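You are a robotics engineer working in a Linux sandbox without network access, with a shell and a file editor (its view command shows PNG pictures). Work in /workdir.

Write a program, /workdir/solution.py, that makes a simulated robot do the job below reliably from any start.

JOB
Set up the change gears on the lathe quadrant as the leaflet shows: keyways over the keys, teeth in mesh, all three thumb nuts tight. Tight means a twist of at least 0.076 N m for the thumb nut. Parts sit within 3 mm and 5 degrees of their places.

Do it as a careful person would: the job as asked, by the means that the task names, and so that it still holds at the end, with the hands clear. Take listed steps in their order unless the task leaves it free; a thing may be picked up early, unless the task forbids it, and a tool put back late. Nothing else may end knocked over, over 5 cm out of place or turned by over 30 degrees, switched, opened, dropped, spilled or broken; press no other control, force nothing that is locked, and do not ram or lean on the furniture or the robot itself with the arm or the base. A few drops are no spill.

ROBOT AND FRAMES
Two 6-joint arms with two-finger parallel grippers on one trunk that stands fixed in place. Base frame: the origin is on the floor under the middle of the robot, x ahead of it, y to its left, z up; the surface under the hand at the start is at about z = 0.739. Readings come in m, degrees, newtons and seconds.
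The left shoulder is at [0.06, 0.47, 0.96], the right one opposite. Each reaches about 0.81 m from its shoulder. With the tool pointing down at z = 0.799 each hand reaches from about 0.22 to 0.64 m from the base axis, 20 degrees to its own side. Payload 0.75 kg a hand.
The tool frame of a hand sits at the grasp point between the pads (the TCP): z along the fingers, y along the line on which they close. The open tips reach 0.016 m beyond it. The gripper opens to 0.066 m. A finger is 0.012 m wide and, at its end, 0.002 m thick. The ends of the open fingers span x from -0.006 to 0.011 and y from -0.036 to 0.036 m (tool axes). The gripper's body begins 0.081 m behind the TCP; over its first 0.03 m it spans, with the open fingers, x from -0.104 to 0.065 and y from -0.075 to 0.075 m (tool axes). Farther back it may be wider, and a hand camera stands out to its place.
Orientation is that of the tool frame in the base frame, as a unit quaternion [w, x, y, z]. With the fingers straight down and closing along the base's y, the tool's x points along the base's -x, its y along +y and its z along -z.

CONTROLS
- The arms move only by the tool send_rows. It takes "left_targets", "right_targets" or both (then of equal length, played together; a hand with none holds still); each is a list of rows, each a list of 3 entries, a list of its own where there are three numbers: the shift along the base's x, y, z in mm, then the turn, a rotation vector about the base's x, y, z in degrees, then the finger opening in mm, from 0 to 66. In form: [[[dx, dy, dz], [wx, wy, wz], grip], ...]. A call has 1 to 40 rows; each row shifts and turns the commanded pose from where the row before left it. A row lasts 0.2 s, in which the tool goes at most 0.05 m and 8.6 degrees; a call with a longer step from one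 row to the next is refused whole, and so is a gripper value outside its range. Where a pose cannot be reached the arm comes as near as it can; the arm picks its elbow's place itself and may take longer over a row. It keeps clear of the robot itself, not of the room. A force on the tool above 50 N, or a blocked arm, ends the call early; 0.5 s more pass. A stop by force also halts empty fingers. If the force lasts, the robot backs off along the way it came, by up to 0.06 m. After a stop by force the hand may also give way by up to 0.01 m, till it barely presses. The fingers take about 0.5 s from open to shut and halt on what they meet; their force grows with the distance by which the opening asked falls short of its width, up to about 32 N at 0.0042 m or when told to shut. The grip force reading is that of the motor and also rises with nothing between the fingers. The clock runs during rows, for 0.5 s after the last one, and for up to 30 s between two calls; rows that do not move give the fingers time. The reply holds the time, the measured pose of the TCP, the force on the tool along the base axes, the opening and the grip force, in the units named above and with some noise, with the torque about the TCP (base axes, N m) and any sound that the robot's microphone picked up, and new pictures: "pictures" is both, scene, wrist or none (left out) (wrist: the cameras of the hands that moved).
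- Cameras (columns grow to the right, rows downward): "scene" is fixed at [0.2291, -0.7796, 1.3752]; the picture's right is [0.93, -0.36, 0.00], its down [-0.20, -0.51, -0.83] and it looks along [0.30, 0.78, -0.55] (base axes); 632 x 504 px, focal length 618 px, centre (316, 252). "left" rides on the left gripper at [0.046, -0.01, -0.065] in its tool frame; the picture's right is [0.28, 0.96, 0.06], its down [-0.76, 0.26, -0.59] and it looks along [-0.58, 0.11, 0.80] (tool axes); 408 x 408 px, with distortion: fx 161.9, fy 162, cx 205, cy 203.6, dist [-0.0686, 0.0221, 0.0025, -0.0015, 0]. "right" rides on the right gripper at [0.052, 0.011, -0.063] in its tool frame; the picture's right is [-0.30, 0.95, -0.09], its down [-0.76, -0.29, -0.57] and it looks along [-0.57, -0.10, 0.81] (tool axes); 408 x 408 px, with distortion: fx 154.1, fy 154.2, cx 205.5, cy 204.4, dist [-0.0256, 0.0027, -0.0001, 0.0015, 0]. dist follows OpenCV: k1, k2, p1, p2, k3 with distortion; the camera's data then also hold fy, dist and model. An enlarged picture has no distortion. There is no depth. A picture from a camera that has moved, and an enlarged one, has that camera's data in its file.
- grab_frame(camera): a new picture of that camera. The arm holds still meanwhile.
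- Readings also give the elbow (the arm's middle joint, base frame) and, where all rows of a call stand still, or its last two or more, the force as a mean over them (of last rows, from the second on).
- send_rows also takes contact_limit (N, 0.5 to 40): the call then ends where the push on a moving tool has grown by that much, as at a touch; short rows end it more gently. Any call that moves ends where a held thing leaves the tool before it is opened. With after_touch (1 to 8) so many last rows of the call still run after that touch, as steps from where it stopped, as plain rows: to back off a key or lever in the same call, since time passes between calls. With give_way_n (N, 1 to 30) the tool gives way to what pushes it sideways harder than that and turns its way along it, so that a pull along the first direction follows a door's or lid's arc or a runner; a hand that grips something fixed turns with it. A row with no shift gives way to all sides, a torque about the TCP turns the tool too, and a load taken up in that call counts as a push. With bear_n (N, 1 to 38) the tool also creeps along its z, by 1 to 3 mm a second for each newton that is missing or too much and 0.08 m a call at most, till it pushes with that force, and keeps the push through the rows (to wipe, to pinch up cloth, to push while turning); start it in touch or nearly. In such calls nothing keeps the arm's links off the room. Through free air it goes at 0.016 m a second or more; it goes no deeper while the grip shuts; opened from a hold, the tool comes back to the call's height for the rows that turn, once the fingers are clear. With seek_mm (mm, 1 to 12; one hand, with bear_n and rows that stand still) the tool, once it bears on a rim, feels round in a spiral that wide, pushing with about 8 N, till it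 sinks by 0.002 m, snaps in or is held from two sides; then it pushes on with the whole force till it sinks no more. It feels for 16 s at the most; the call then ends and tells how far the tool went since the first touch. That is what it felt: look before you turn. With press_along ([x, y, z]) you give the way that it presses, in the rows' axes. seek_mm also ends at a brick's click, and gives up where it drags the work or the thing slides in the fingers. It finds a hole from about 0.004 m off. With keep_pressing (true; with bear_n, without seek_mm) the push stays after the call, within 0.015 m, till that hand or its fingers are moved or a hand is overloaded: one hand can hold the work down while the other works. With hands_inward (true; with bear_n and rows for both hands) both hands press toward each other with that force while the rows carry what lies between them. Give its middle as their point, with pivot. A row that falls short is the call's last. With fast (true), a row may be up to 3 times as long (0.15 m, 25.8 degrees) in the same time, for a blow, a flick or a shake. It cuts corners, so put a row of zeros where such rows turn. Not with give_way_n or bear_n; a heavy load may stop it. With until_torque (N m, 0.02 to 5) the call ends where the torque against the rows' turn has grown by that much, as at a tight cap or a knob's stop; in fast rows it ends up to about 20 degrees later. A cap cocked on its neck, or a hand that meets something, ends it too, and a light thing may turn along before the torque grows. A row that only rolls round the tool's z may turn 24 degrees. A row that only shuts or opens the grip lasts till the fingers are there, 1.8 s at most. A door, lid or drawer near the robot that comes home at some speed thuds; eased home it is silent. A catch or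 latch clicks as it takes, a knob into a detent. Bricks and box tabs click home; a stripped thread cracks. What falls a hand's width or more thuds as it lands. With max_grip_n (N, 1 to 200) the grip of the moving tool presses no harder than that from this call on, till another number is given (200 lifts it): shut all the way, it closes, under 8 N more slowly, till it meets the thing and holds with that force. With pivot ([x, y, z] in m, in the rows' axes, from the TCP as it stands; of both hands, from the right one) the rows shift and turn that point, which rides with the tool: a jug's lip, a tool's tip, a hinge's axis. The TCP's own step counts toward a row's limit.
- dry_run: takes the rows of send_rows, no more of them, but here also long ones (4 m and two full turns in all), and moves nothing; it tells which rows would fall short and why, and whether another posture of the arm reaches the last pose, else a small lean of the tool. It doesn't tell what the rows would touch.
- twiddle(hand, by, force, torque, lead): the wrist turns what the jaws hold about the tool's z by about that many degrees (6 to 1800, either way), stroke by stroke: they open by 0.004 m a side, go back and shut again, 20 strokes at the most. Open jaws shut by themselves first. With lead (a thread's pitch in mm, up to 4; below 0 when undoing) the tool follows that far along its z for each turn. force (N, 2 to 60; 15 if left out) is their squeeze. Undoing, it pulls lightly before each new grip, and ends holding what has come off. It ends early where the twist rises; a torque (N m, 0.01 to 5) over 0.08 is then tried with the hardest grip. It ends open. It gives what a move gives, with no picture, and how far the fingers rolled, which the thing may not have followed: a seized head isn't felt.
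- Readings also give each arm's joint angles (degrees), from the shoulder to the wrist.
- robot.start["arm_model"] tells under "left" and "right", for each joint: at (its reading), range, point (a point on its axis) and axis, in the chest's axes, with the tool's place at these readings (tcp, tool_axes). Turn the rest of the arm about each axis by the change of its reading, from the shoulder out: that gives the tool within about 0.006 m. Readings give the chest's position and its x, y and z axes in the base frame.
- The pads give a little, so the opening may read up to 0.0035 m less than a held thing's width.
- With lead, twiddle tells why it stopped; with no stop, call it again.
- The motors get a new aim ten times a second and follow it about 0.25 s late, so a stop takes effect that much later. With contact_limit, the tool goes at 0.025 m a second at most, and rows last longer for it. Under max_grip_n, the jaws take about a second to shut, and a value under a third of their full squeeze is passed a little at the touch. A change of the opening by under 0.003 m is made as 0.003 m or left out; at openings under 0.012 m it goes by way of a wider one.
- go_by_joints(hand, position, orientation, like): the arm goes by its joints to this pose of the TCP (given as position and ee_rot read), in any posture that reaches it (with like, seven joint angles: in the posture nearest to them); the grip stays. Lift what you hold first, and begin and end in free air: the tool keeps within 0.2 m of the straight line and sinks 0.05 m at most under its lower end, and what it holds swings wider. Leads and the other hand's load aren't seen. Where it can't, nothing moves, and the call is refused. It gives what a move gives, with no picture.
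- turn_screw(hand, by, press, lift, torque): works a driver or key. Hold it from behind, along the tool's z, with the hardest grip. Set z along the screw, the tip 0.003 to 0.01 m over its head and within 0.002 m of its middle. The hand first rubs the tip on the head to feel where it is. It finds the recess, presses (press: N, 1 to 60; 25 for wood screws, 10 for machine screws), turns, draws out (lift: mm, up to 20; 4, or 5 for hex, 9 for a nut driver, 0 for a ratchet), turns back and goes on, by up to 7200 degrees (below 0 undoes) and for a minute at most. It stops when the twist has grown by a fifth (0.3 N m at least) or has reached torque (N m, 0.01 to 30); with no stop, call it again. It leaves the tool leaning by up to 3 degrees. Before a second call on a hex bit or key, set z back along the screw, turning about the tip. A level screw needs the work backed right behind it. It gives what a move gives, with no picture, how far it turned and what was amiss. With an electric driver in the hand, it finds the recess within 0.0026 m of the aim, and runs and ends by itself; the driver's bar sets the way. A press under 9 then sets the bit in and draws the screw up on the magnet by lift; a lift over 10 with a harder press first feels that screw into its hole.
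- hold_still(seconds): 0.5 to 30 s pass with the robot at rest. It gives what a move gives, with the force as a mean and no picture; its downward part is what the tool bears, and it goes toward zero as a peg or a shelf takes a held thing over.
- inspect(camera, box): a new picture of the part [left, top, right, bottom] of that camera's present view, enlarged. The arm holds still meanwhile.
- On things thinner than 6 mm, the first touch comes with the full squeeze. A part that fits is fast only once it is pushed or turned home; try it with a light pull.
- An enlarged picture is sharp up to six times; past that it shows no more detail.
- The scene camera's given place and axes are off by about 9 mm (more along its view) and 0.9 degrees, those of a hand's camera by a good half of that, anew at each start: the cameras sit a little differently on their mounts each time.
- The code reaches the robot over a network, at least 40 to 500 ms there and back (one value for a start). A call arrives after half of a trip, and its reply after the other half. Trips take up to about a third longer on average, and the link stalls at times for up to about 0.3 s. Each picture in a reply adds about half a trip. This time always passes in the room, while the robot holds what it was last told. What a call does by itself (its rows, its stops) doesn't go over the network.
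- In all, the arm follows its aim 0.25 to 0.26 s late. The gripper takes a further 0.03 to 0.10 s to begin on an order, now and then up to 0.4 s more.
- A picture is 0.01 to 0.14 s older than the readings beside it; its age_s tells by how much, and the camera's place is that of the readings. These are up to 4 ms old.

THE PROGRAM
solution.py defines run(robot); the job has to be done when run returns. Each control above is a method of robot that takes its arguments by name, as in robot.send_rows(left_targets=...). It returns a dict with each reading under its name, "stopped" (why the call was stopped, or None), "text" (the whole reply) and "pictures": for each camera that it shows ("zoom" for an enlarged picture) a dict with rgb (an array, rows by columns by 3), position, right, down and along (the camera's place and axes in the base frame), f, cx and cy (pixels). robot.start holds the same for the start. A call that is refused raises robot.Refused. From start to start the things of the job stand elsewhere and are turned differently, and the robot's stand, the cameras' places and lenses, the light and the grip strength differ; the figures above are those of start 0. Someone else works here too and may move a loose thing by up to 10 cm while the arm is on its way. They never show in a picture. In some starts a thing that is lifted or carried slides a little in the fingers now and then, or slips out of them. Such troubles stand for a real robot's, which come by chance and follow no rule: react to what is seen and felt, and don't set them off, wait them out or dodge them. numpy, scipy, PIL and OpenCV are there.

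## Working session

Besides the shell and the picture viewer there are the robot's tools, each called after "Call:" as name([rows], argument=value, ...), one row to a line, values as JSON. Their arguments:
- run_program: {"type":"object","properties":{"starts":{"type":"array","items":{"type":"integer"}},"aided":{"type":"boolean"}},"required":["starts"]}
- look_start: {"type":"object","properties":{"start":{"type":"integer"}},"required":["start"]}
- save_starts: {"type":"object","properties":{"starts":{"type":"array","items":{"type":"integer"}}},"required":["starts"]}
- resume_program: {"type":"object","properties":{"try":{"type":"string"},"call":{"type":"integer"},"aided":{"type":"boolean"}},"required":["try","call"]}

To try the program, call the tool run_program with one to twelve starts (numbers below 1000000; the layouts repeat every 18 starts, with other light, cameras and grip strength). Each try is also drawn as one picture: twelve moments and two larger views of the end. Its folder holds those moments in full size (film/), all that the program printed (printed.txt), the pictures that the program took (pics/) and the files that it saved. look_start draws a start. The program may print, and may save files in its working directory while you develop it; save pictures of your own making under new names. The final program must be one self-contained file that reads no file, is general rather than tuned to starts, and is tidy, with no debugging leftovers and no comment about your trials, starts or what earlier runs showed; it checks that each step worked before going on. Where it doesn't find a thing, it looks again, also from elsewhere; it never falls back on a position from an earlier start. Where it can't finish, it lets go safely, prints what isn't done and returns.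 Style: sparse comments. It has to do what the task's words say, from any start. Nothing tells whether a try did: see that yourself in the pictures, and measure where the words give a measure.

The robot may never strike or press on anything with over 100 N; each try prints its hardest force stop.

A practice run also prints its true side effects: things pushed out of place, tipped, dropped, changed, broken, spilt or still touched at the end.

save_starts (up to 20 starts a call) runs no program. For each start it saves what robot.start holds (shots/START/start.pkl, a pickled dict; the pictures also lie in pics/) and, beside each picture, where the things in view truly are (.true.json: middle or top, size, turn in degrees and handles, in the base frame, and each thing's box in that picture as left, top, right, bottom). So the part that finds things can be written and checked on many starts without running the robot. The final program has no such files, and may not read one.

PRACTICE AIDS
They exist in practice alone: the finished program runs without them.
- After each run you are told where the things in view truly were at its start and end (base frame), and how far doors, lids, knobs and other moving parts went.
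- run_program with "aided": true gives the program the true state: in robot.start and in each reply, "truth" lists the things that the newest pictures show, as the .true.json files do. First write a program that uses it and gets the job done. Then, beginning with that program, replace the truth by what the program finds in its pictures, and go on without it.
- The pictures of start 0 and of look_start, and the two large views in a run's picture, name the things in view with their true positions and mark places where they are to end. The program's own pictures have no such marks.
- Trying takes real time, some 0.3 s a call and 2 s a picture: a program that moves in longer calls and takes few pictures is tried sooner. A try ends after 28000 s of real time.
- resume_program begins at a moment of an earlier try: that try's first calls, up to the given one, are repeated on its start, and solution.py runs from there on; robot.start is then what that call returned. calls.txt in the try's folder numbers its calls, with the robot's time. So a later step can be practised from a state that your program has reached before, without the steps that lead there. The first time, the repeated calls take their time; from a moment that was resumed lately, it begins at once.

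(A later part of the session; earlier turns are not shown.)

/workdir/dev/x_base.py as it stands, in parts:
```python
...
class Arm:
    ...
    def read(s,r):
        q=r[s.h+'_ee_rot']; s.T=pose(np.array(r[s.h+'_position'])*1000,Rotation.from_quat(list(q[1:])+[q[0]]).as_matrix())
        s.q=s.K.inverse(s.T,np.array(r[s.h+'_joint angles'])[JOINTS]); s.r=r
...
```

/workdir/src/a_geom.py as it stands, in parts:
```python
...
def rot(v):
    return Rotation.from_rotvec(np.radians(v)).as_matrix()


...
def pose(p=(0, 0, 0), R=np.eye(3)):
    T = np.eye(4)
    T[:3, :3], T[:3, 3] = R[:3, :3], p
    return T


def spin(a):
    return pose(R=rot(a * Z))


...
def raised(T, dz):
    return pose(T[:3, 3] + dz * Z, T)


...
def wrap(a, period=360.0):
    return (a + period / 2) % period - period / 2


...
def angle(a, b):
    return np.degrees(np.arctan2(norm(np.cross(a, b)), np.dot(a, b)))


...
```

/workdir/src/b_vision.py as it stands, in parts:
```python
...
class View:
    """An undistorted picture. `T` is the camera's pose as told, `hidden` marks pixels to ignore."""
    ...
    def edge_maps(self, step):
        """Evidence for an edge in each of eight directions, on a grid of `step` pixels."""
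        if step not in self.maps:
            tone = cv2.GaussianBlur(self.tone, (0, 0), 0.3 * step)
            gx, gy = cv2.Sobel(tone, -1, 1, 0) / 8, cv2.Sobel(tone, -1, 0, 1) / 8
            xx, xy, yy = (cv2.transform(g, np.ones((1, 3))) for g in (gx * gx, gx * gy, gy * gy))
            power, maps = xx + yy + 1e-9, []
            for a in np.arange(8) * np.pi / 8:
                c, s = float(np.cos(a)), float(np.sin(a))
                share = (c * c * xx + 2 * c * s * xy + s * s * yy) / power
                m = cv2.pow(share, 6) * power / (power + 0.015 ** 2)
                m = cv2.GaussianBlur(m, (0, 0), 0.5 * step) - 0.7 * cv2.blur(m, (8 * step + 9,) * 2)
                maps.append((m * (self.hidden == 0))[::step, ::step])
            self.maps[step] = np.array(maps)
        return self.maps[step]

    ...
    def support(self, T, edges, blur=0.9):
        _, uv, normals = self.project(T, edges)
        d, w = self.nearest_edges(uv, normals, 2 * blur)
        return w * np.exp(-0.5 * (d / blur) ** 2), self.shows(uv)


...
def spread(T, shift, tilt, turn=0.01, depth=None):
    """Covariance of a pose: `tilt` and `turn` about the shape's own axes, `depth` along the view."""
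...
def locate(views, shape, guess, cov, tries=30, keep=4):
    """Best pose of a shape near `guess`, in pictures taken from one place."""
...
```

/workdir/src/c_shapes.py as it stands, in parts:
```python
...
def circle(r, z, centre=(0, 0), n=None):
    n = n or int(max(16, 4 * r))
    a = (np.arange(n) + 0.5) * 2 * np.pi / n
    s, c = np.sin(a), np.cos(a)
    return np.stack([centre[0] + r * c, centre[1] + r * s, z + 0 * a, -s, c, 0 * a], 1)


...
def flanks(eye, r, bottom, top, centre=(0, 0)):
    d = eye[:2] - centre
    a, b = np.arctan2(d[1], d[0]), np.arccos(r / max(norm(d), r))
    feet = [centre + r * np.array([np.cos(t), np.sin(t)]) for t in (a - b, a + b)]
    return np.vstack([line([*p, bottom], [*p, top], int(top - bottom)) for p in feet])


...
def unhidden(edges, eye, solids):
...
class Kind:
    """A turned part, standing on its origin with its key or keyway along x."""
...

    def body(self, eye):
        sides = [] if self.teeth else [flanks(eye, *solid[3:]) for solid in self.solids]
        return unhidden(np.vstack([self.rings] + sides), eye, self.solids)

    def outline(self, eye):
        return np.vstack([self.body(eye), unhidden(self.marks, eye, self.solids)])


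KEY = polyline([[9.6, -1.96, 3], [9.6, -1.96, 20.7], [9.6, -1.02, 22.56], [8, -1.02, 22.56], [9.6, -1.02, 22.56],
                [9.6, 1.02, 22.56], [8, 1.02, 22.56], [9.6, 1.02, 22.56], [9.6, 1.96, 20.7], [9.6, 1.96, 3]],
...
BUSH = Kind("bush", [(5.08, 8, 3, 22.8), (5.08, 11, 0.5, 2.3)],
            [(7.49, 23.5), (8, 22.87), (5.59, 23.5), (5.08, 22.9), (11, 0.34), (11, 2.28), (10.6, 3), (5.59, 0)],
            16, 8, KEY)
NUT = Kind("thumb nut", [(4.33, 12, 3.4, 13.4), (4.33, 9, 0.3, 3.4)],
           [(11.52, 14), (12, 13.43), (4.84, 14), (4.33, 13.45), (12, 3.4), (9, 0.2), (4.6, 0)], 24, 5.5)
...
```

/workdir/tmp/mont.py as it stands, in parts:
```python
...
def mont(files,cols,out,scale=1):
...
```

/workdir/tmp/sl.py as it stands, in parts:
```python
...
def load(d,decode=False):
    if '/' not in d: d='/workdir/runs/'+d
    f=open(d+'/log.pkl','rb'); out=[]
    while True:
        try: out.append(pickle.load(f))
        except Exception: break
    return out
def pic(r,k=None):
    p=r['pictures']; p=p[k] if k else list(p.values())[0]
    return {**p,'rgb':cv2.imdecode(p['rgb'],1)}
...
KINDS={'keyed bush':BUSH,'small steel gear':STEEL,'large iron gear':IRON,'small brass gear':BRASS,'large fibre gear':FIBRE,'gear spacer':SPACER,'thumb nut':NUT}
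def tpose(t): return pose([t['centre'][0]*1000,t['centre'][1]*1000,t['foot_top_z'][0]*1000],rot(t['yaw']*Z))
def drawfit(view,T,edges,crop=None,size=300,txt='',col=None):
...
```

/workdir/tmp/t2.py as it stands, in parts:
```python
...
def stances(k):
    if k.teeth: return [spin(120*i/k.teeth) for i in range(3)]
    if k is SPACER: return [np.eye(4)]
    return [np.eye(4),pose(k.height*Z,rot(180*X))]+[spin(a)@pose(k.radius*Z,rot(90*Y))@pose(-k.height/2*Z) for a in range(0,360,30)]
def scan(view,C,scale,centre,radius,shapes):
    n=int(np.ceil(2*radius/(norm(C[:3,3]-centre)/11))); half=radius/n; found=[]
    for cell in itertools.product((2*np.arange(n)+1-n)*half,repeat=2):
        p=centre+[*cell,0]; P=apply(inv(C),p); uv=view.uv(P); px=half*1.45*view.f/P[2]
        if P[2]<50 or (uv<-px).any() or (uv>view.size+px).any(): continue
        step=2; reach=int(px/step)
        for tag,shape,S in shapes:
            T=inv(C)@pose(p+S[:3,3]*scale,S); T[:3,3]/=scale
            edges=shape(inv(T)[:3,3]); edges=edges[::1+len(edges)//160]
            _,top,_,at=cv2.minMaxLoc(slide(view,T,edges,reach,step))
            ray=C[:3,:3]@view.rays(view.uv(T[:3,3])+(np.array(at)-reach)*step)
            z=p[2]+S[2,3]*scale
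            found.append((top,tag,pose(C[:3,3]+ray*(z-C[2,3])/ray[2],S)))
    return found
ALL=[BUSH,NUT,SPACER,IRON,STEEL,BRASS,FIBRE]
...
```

View /workdir/tmp/a.png

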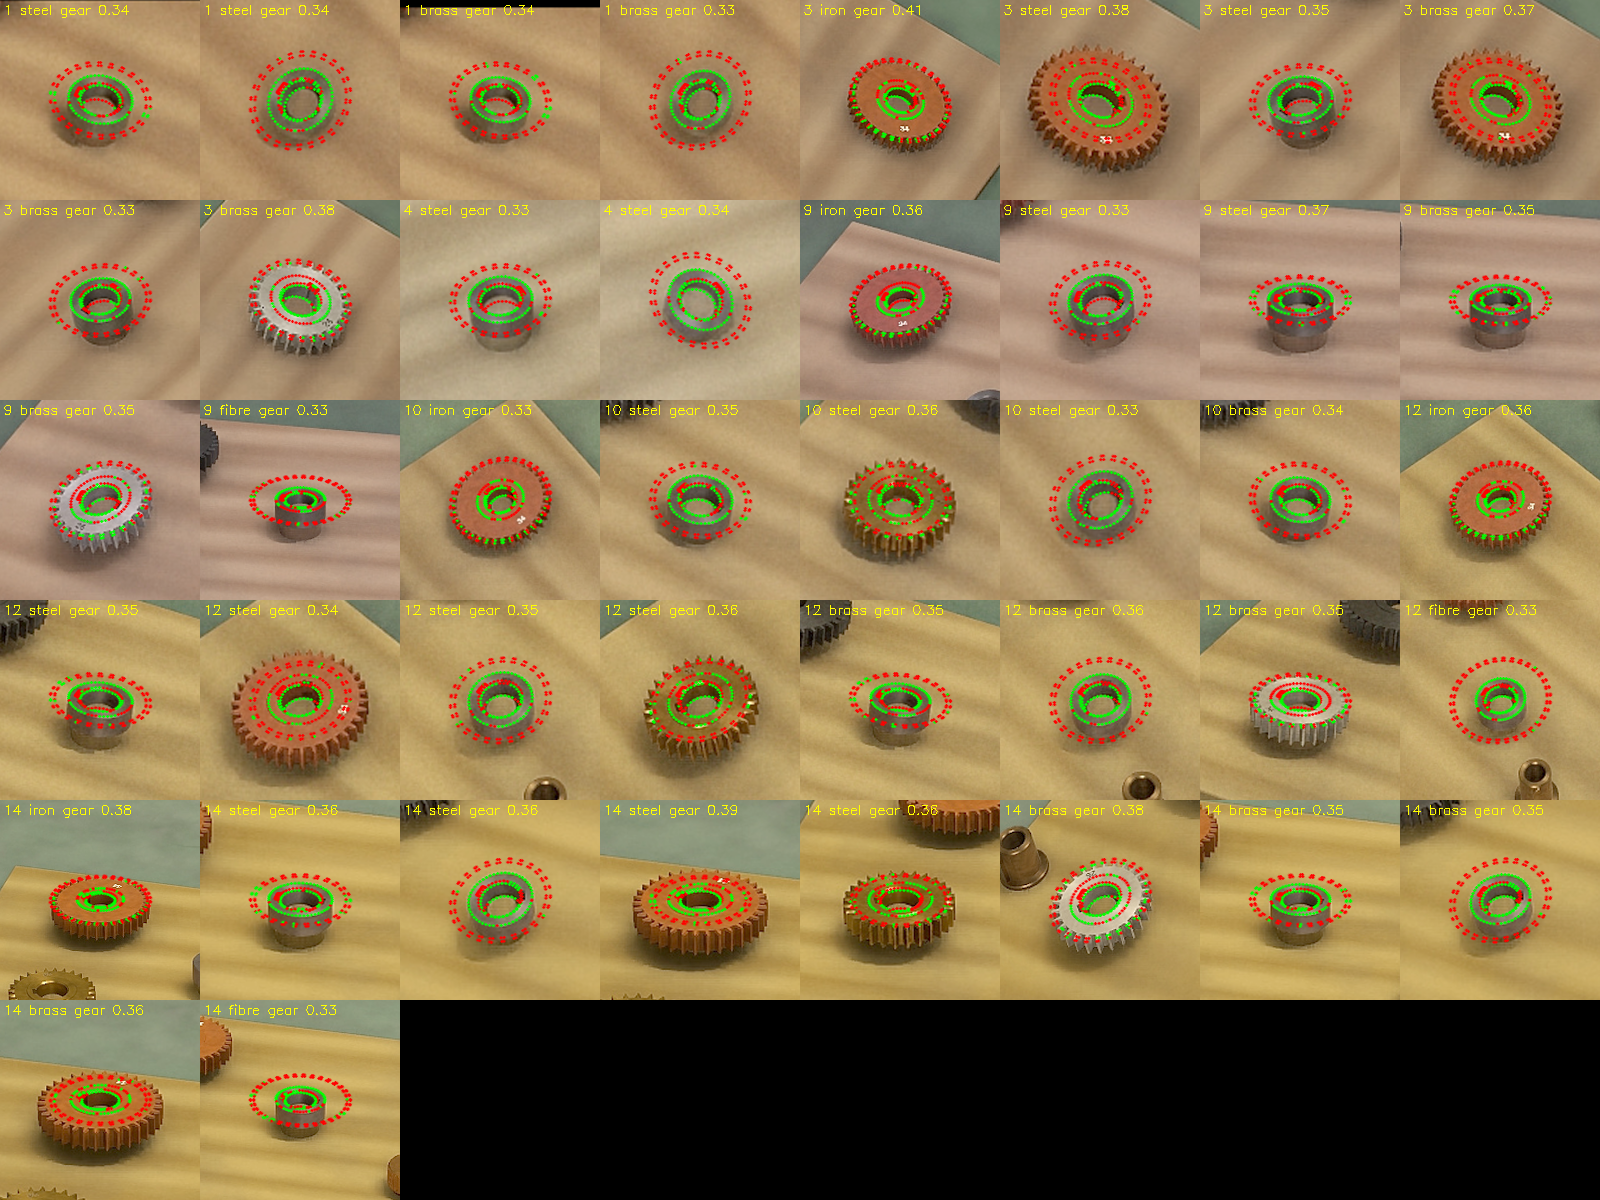

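```bash
cd /workdir && python3 - <<'E'
import re
p='src/b_vision.py'; s=open(p).read()
s=s.replace("""            tone = cv2.GaussianBlur(self.tone, (0, 0), 0.3 * step)
""","""            tone = cv2.GaussianBlur(self.tone, (0, 0), max(0.3 * step, step - 2.2))
""")
open(p,'w').write(s)
p='src/c_shapes.py'; s=open(p).read()
s=s.replace("""    def body(self, eye):
        sides = [] if self.teeth else [flanks(eye, *solid[3:]) for solid in self.solids]
        return unhidden(np.vstack([self.rings] + sides), eye, self.solids)

    def outline(self, eye):
        return np.vstack([self.body(eye), unhidden(self.marks, eye, self.solids)])
""","""    def body(self, eye):
        \"\"\"The outline without key and teeth, which is the same however the part is turned.\"\"\"
        rings = [circle(self.radius - 1, z) for z in (0.5, 9.5)] + [circle(8.1, 9.5)] if self.teeth else [self.rings]
        return unhidden(np.vstack(rings + [flanks(eye, *solid[3:]) for solid in self.solids]), eye, self.solids)

    def outline(self, eye):
        rest = self.rings if self.teeth else self.body(eye)
        return unhidden(np.vstack([rest, self.marks]), eye, self.solids)
""")
open(p,'w').write(s)
p='tmp/t2.py'; s=open(p).read()
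s=s.replace("""        step=2; reach=int(px/step)
        for tag,shape,S in shapes:
""","""        for tag,shape,S in shapes:
            step=max(2,round((26 if tag.teeth else 11)*view.f/norm(C[:3,3]-centre)/11)); reach=int(px/step)
""")
open(p,'w').write(s)
E
cat > tmp/t4.py <<'E'
from t2 import *
for s in (1,3,4,9,10,12,13,14):
    L=load(f'021_start{s}'); TR=L[3][3]['truth']; sc=TR[0]['size'][0]/0.222; z=TR[0]['foot_top_z'][0]*1000
    parts=[t for t in TR if t['name'] in KINDS]; t0=time.time(); F=[]
    shapes=[(k,k.body,pose(20*Z)) for k in ALL[3:]]
    for e,(x,y) in zip(L[5:15],itertools.product((390,610),(-440,-220,0,220,440))):
        v=View(pic(e[3])); F+=scan(v,v.T,sc,np.array([x,y,z]),110,shapes)
    F.sort(key=lambda f:-f[0]); K=[]
    for f in F:
        if all(norm((f[2]-g[2])[:2,3])>30 for g in K): K.append(f)
        if len(K)==8: break
    o=[]
    for f in K:
        t=min(parts,key=lambda t:norm((tpose(t)-f[2])[:2,3])); d=norm((tpose(t)-f[2])[:2,3])
        o.append(f"{f[0]:.2f}{f[1].name[:3]}"+('' if d<40 and KINDS[t['name']] is f[1] else '('+KINDS[t['name']].name[:3]+')' if d<40 else '(X)'))
    print(s,f'{time.time()-t0:.1f}s',*o)
    # classification in zooms
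    o=[]; t0=time.time()
    for t,e in zip(parts,L[15:]):
        v=View(pic(e[3])); kt=KINDS[t['name']]; res=[]
        for k in ALL:
            F=scan(v,v.T,sc,np.r_[tpose(t)[:2,3],z],35,[(k,k.body,raised(S,6 if k in(BUSH,NUT) else 20)) for S in (stances(k) if not k.teeth else [np.eye(4)])])
            F.sort(key=lambda f:-f[0])
            for f in F[:2]:
                g=inv(v.T)@f[2]; g[:3,3]/=sc; sh=k.outline if k.teeth else k.body
                cov=spread(g,1.5,0.7,4,10); up=v.T[2,:3]
                if abs(f[2][2,2])<.5: cov[3:,3:]+=np.outer(up,up)*100
                r=locate([v],sh,g,cov,12,2); sco=r.score
                if k.teeth: sco=v.support(r.T,k.marks[len(k.key):])[0].mean()
                res.append((sco,k,round(f[2][2,2])))
        ok=lambda r:r[1] is kt and r[2]==(t['tilt']<10)
        a=max([r[0] for r in res if ok(r)]+[0]); b=max([r for r in res if not ok(r) and (r[1].teeth or not kt.teeth)],key=lambda r:r[0])
        o.append(f"{kt.name[:3]} {a:.2f}/{b[0]:.2f}{b[1].name[:2]}{b[2]}")
    print('   ',*o,f'{time.time()-t0:.1f}s')
E
cd tmp && time python3 t4.py
```

```text
1 0.5s 0.44iro(X) 0.33iro 0.32fib(bra) 0.31iro(fib) 0.27ste 0.22ste(thu) 0.22bra(X) 0.20ste(spa)
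    bus 0.62/0.44bu-1 bus 0.64/0.36bu-1 bus 0.59/0.45bu-1 ste 0.43/0.53fi1 iro 0.37/0.20fi1 bra 0.73/0.20st1 fib 0.53/0.17ir1 spa 0.61/0.28bu-1 spa 0.61/0.52fi1 thu 0.62/0.48th-1 thu 0.60/0.46th-1 thu 0.60/0.49th-1 3.1s
3 0.3s 0.36iro 0.32iro(fib) 0.29iro(X) 0.28bra 0.22ste(spa) 0.22bra(ste) 0.19ste(spa) 0.18bra(thu)
    bus 0.58/0.40bu-1 bus 0.57/0.54br1 bus 0.65/0.43bu0 ste 0.67/0.26br1 iro 0.48/0.20br1 bra 0.54/0.20st1 fib 0.52/0.25ir1 spa 0.64/0.30th1 spa 0.65/0.30th0 thu 0.55/0.36th-1 thu 0.48/0.37th-1 thu 0.48/0.30bu0 3.0s
4 0.4s 0.42iro 0.39fib 0.32ste 0.30iro(X) 0.28bra 0.22ste(spa) 0.21bra(X) 0.20bra(thu)
    bus 0.64/0.44bu0 bus 0.62/0.30th0 bus 0.64/0.61sp1 ste 0.53/0.22br1 iro 0.50/0.22fi1 bra 0.68/0.26st1 fib 0.70/0.16ir1 spa 0.63/0.55st1 spa 0.62/0.53br1 thu 0.59/0.43th-1 thu 0.57/0.45th-1 thu 0.59/0.44th-1 3.2s
9 0.4s 0.40iro(fib) 0.33iro 0.33iro(X) 0.27ste 0.25bra 0.23ste(X) 0.23ste(spa) 0.20ste(thu)
    bus 0.69/0.38bu-1 bus 0.75/0.25sp1 bus 0.68/0.43bu-1 ste 0.72/0.21br1 iro 0.46/0.21fi1 bra 0.48/0.49ir1 fib 0.65/0.25ir1 spa 0.68/0.27bu-1 spa 0.65/0.45ir1 thu 0.51/0.40th-1 thu 0.59/0.35sp1 thu 0.56/0.43th-1 3.4s
10 0.3s 0.39iro 0.37iro(fib) 0.33iro(X) 0.33bra 0.24bra(ste) 0.23ste(spa) 0.20ste(bus) 0.19ste(spa)
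    bus 0.65/0.43bu-1 bus 0.65/0.45bu-1 bus 0.63/0.46bu-1 ste 0.82/0.20br1 iro 0.49/0.23fi1 bra 0.61/0.23st1 fib 0.69/0.21ir1 spa 0.57/0.30th0 spa 0.65/0.64th1 thu 0.63/0.48th-1 thu 0.65/0.51th-1 thu 0.34/0.32th-1 3.1s
12 0.4s 0.37iro(X) 0.30iro 0.28ste 0.27fib 0.23fib(bra) 0.19ste(thu) 0.19ste(thu) 0.18ste(spa)
    bus 0.73/0.70sp1 bus 0.74/0.36bu0 bus 0.74/0.44bu-1 ste 0.54/0.49ir1 iro 0.47/0.52st1 bra 0.71/0.23st1 fib 0.72/0.23st1 spa 0.72/0.71bu1 spa 0.64/0.47ir1 thu 0.54/0.64sp1 thu 0.61/0.47th-1 thu 0.46/0.30th-1 3.2s
13 0.4s 0.35iro 0.34iro(fib) 0.29ste 0.29bra(X) 0.28ste(bra) 0.20ste(spa) 0.18bra(X) 0.18fib(X)
    bus 0.56/0.34th0 bus 0.49/0.34th-1 bus 0.61/0.59sp1 ste 0.59/0.23br1 iro 0.64/0.17fi1 bra 0.48/0.41fi1 fib 0.39/0.49br1 spa 0.58/0.48br1 spa 0.63/0.26bu0 thu 0.63/0.47th0 thu 0.63/0.47th-1 thu 0.54/0.40th0 3.2s
14 0.4s 0.37iro 0.36fib 0.33iro(X) 0.24ste 0.23ste(spa) 0.20ste(thu) 0.19ste(thu) 0.19bra(X)
    bus 0.68/0.85st1 bus 0.76/0.33th0 bus 0.71/0.41bu-1 ste 0.84/0.19br1 iro 0.71/0.20fi1 bra 0.51/0.53fi1 fib 0.49/0.28ir1 spa 0.73/0.28th1 spa 0.67/0.37th-1 thu 0.61/0.44th-1 thu 0.56/0.41th-1 thu 0.66/0.51th-1 3.3s
real	0m28.942s
user	0m28.940s
sys	0m0.184s
```

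```bash
cd /workdir && cat > tmp/t5.py <<'E'
from t2 import *
ims=[]
for s in (3,10,12):
    L=load(f'021_start{s}'); TR=L[3][3]['truth']; sc=TR[0]['size'][0]/0.222; z=TR[0]['foot_top_z'][0]*1000
    parts=[t for t in TR if t['name'] in KINDS]
    for t,e in zip(parts,L[15:]):
        if t['tilt']<10: continue
        v=View(pic(e[3])); k=NUT
        F=scan(v,v.T,sc,np.r_[tpose(t)[:2,3],z],35,[(k,k.body,raised(S,0)) for S in stances(k)[2:]]); F.sort(key=lambda f:-f[0]); R=[]
        for f in F[:12]:
            g=inv(v.T)@f[2]; g[:3,3]/=sc; cov=spread(g,1.5,0.7,4,10); up=v.T[2,:3]; cov[3:,3:]+=np.outer(up,up)*100
            R.append(locate([v],k.body,g,cov,12,2))
        print(t,[(round(f[0],2),round(r.score,2)) for f,r in zip(F,R)])
        r=max(R,key=lambda r:r.score); e=k.body(inv(r.T)[:3,3])
        ims+=[drawfit(v,r.T,e,1.8,420),drawfit(v,r.T,e[[0]].repeat(2,0)*0+[[0,0,7,1,0,0],[10,10,10,1,0,0]],7,420)]
mont(ims[::2]+ims[1::2],3,'/workdir/tmp/a.png')
E
cd tmp && time python3 t5.py | sed 's/np.float[0-9]*//g'
```

```text
{'name': 'thumb nut', 'centre': [0.394, -0.421, 0.761], 'size': [0.025, 0.025, 0.015], 'yaw': -88.0, 'tilt': 90, 'foot_top_z': [0.745, 0.777]} [(0.29, (0.47)), (0.2, (0.31)), (0.16, (0.28)), (0.15, (0.28)), (0.15, (0.22)), (0.14, (0.19)), (0.14, (0.23)), (0.14, (0.16)), (0.14, (0.22)), (0.14, (0.21)), (0.13, (0.21)), (0.11, (0.11))]
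{'name': 'thumb nut', 'centre': [0.427, -0.164, 0.746], 'size': [0.025, 0.025, 0.015], 'yaw': -169.0, 'tilt': 90, 'foot_top_z': [0.731, 0.761]} [(0.25, (0.53)), (0.21, (0.37)), (0.21, (0.26)), (0.2, (0.3)), (0.2, (0.28)), (0.19, (0.51)), (0.17, (0.25)), (0.14, (0.27)), (0.13, (0.21)), (0.12, (0.19)), (0.09, (0.21)), (0.09, (0.2))]
{'name': 'thumb nut', 'centre': [0.439, -0.344, 0.743], 'size': [0.025, 0.025, 0.015], 'yaw': -112.0, 'tilt': 62, 'foot_top_z': [0.724, 0.763]} [(0.21, (0.44)), (0.2, (0.3)), (0.19, (0.27)), (0.19, (0.32)), (0.18, (0.31)), (0.17, (0.32)), (0.16, (0.23)), (0.14, (0.25)), (0.13, (0.41)), (0.13, (0.19)), (0.11, (0.19)), (0.11, (0.21))]
real	0m1.286s
user	0m1.444s
sys	0m0.052s
```

View /workdir/tmp/a.png

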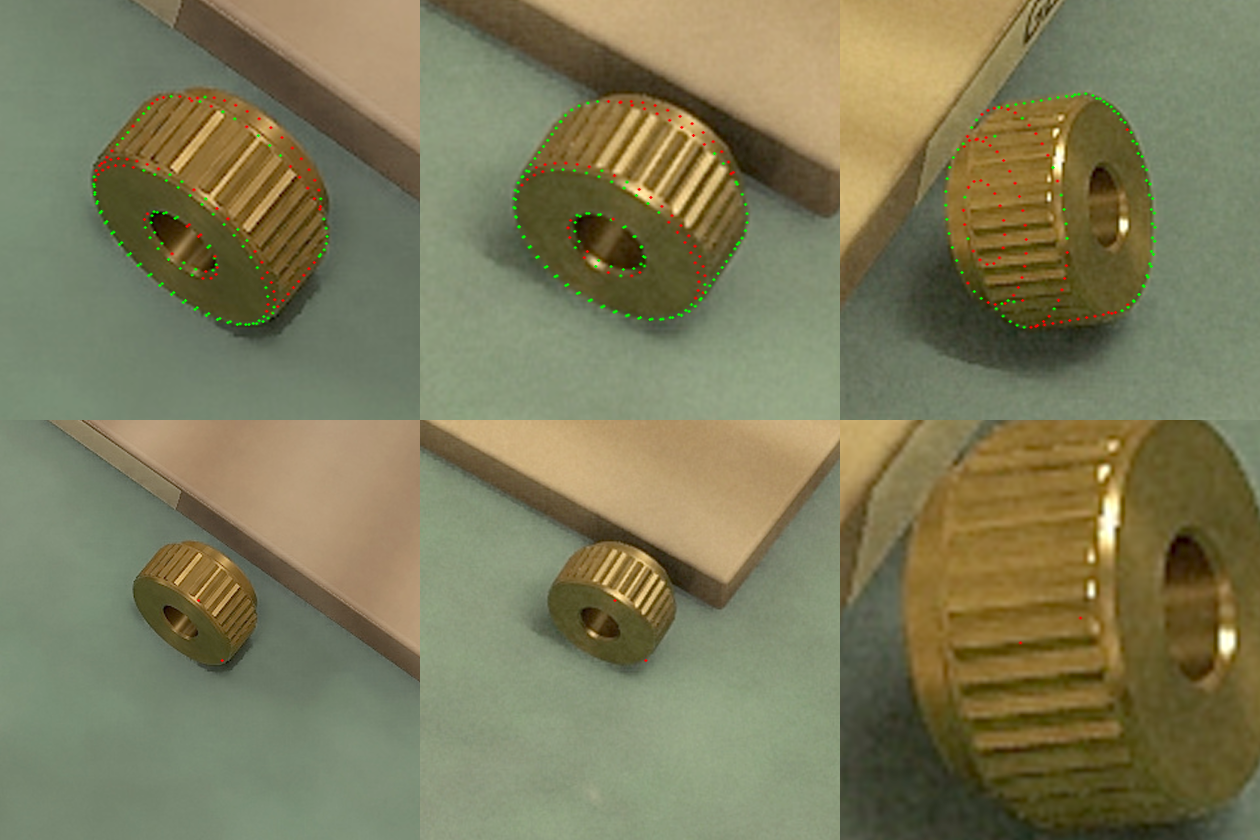

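```bash
cd /workdir && cat > tmp/t6.py <<'E'
from t2 import *
V=[]
for s in (3,10,12):
    L=load(f'021_start{s}'); TR=L[3][3]['truth']; sc=TR[0]['size'][0]/0.222; z=TR[0]['foot_top_z'][0]*1000
    parts=[t for t in TR if t['name'] in KINDS]
    for t,e in zip(parts,L[15:]):
        if t['tilt']<10: continue
        v=View(pic(e[3])); k=NUT
        F=scan(v,v.T,sc,np.r_[tpose(t)[:2,3],z],35,[(k,k.body,spin(a)@pose(k.radius*Z,rot(b*Y))@pose(-k.height/2*Z)) for a in range(0,360,30) for b in(30,60,90)]); F.sort(key=lambda f:-f[0]); R=[]
        for f in F[:5]:
            g=inv(v.T)@f[2]; g[:3,3]/=sc; cov=spread(g,1.5,12,4,10)
            R.append(locate([v],k.body,g,cov,20,2))
        print([(round(float(f[0]),2),round(float(r.score),2),round(angle((v.T@r.T)[:3,2],Z))) for f,r in zip(F,R)])
        V.append((v,max(R,key=lambda r:r.score).T))
for rc in (9,9.5,10,10.5,11):
  o=[]
  for zc in (2.6,3,3.4,3.8):
    k=Kind("n",[(4.33,12,zc,13.4),(4.33,rc,0.3,zc)],[(11.52,14),(12,13.43),(4.84,14),(4.33,13.45),(12,zc),(rc,0.3),(4.6,0)],24,5.5)
    o.append(np.mean([locate([v],k.body,T,spread(T,.5,3,1,10),3,1).score for v,T in V]))
  print(rc,np.round(o,3)*100)
def keyscore(v,T0,k,blur):
    turns=np.arange(0,360,360/k.teeth if k.teeth else 1.5); S=[]
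    for a in turns:
        T=T0@spin(a); e=unhidden(k.key,inv(T)[:3,3],k.solids)
        if not len(e): S.append(0); continue
        h,sh=v.support(T,e,blur); S.append((h-0.3*sh).sum())
    return turns,np.array(S)
for s in (1,3,4,9,10,12,13,14):
    L=load(f'021_start{s}'); TR=L[3][3]['truth']; sc=TR[0]['size'][0]/0.222
    parts=[t for t in TR if t['name'] in KINDS]; row=[]
    for t,e in zip(parts,L[15:]):
        v=View(pic(e[3])); k=KINDS[t['name']]
        if k is NUT: continue
        g=inv(v.T)@tpose(t); g[:3,3]/=sc
        f=locate([v],k.outline if k.teeth else k.body,g,spread(g,12,0.7,1,10))
        a,S=keyscore(v,f.T,k,0.9); near=abs(wrap(a))<8
        row.append(f"{k.name[:3]} {wrap(a[near][S[near].argmax()]):.0f} {S[near].max():.1f}/{S[~near].max():.1f}")
    print(s,*row,sep=' | ')
E
cd tmp && time python3 t6.py
```

```text
[(0.29, 0.47, 89), (0.28, 0.33, 29), (0.28, 0.29, 31), (0.27, 0.33, 29), (0.26, 0.32, 31)]
[(0.28, 0.36, 29), (0.26, 0.39, 32), (0.26, 0.37, 53), (0.25, 0.36, 31), (0.25, 0.53, 91)]
[(0.28, 0.5, 62), (0.26, 0.28, 34), (0.22, 0.31, 27), (0.22, 0.32, 60), (0.21, 0.46, 92)]
9 [48.3 49.9 50.8 48.6]
9.5 [48.4 50.3 51.4 50. ]
10 [51.1 53.6 54.9 53.4]
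10.5 [52.1 53.6 54.1 52.3]
11 [50.1 51.2 51.5 49.4]
1 | bus 0 9.2/1.4 | bus -2 12.7/0.5 | bus -3 12.6/4.9 | ste 0 8.0/-1.3 | iro 0 9.0/-0.1 | bra 0 8.9/-1.0 | fib 0 2.5/-1.3 | spa 0 7.7/0.6 | spa 2 8.0/0.5
3 | bus 0 15.5/5.0 | bus 0 15.2/15.5 | bus 0 17.5/1.9 | ste 0 8.8/-0.8 | iro 0 7.6/0.4 | bra 0 7.2/-0.3 | fib 0 7.9/-1.1 | spa 0 5.7/0.4 | spa -2 5.3/0.1
4 | bus 0 -1.2/1.0 | bus 6 2.5/-0.6 | bus -2 1.4/0.4 | ste 0 7.5/-0.5 | iro 0 6.4/0.0 | bra 0 8.1/-0.9 | fib 0 8.6/-0.7 | spa -2 6.9/0.2 | spa 0 7.2/0.2
9 | bus 0 1.1/1.8 | bus -2 10.6/0.9 | bus 0 15.8/4.1 | ste 0 10.5/-1.4 | iro 0 6.6/1.7 | bra 0 8.0/-0.9 | fib 0 9.6/-1.3 | spa 0 9.1/-0.0 | spa 2 8.0/1.5
10 | bus 3 6.3/14.2 | bus 0 2.4/1.0 | bus 0 6.4/12.6 | ste 0 8.5/-1.8 | iro 0 2.5/-0.3 | bra 0 9.1/-0.6 | fib 0 8.0/-0.7 | spa 0 4.8/-1.1 | spa 2 7.9/1.9
12 | bus 0 14.6/2.2 | bus 0 10.8/1.5 | bus -3 12.7/18.9 | ste 0 5.1/0.4 | iro 0 6.3/1.1 | bra 0 7.5/-0.7 | fib 0 9.1/0.1 | spa 0 8.8/-0.1 | spa -2 7.7/1.1
13 | bus 6 7.5/6.2 | bus 0 7.5/4.6 | bus 2 -1.5/4.3 | ste 0 6.9/-2.0 | iro 0 7.2/-0.7 | bra 0 6.6/0.2 | fib 0 5.4/-0.5 | spa 0 5.7/1.2 | spa 0 8.0/-0.7
14 | bus 2 19.4/2.9 | bus 0 12.0/3.1 | bus 0 16.3/8.9 | ste 0 10.0/-1.9 | iro 0 9.2/-0.3 | bra 0 7.7/0.2 | fib 0 7.3/1.1 | spa 0 9.9/0.5 | spa 0 7.9/2.5
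real	0m9.212s
user	0m9.047s
sys	0m0.304s
```

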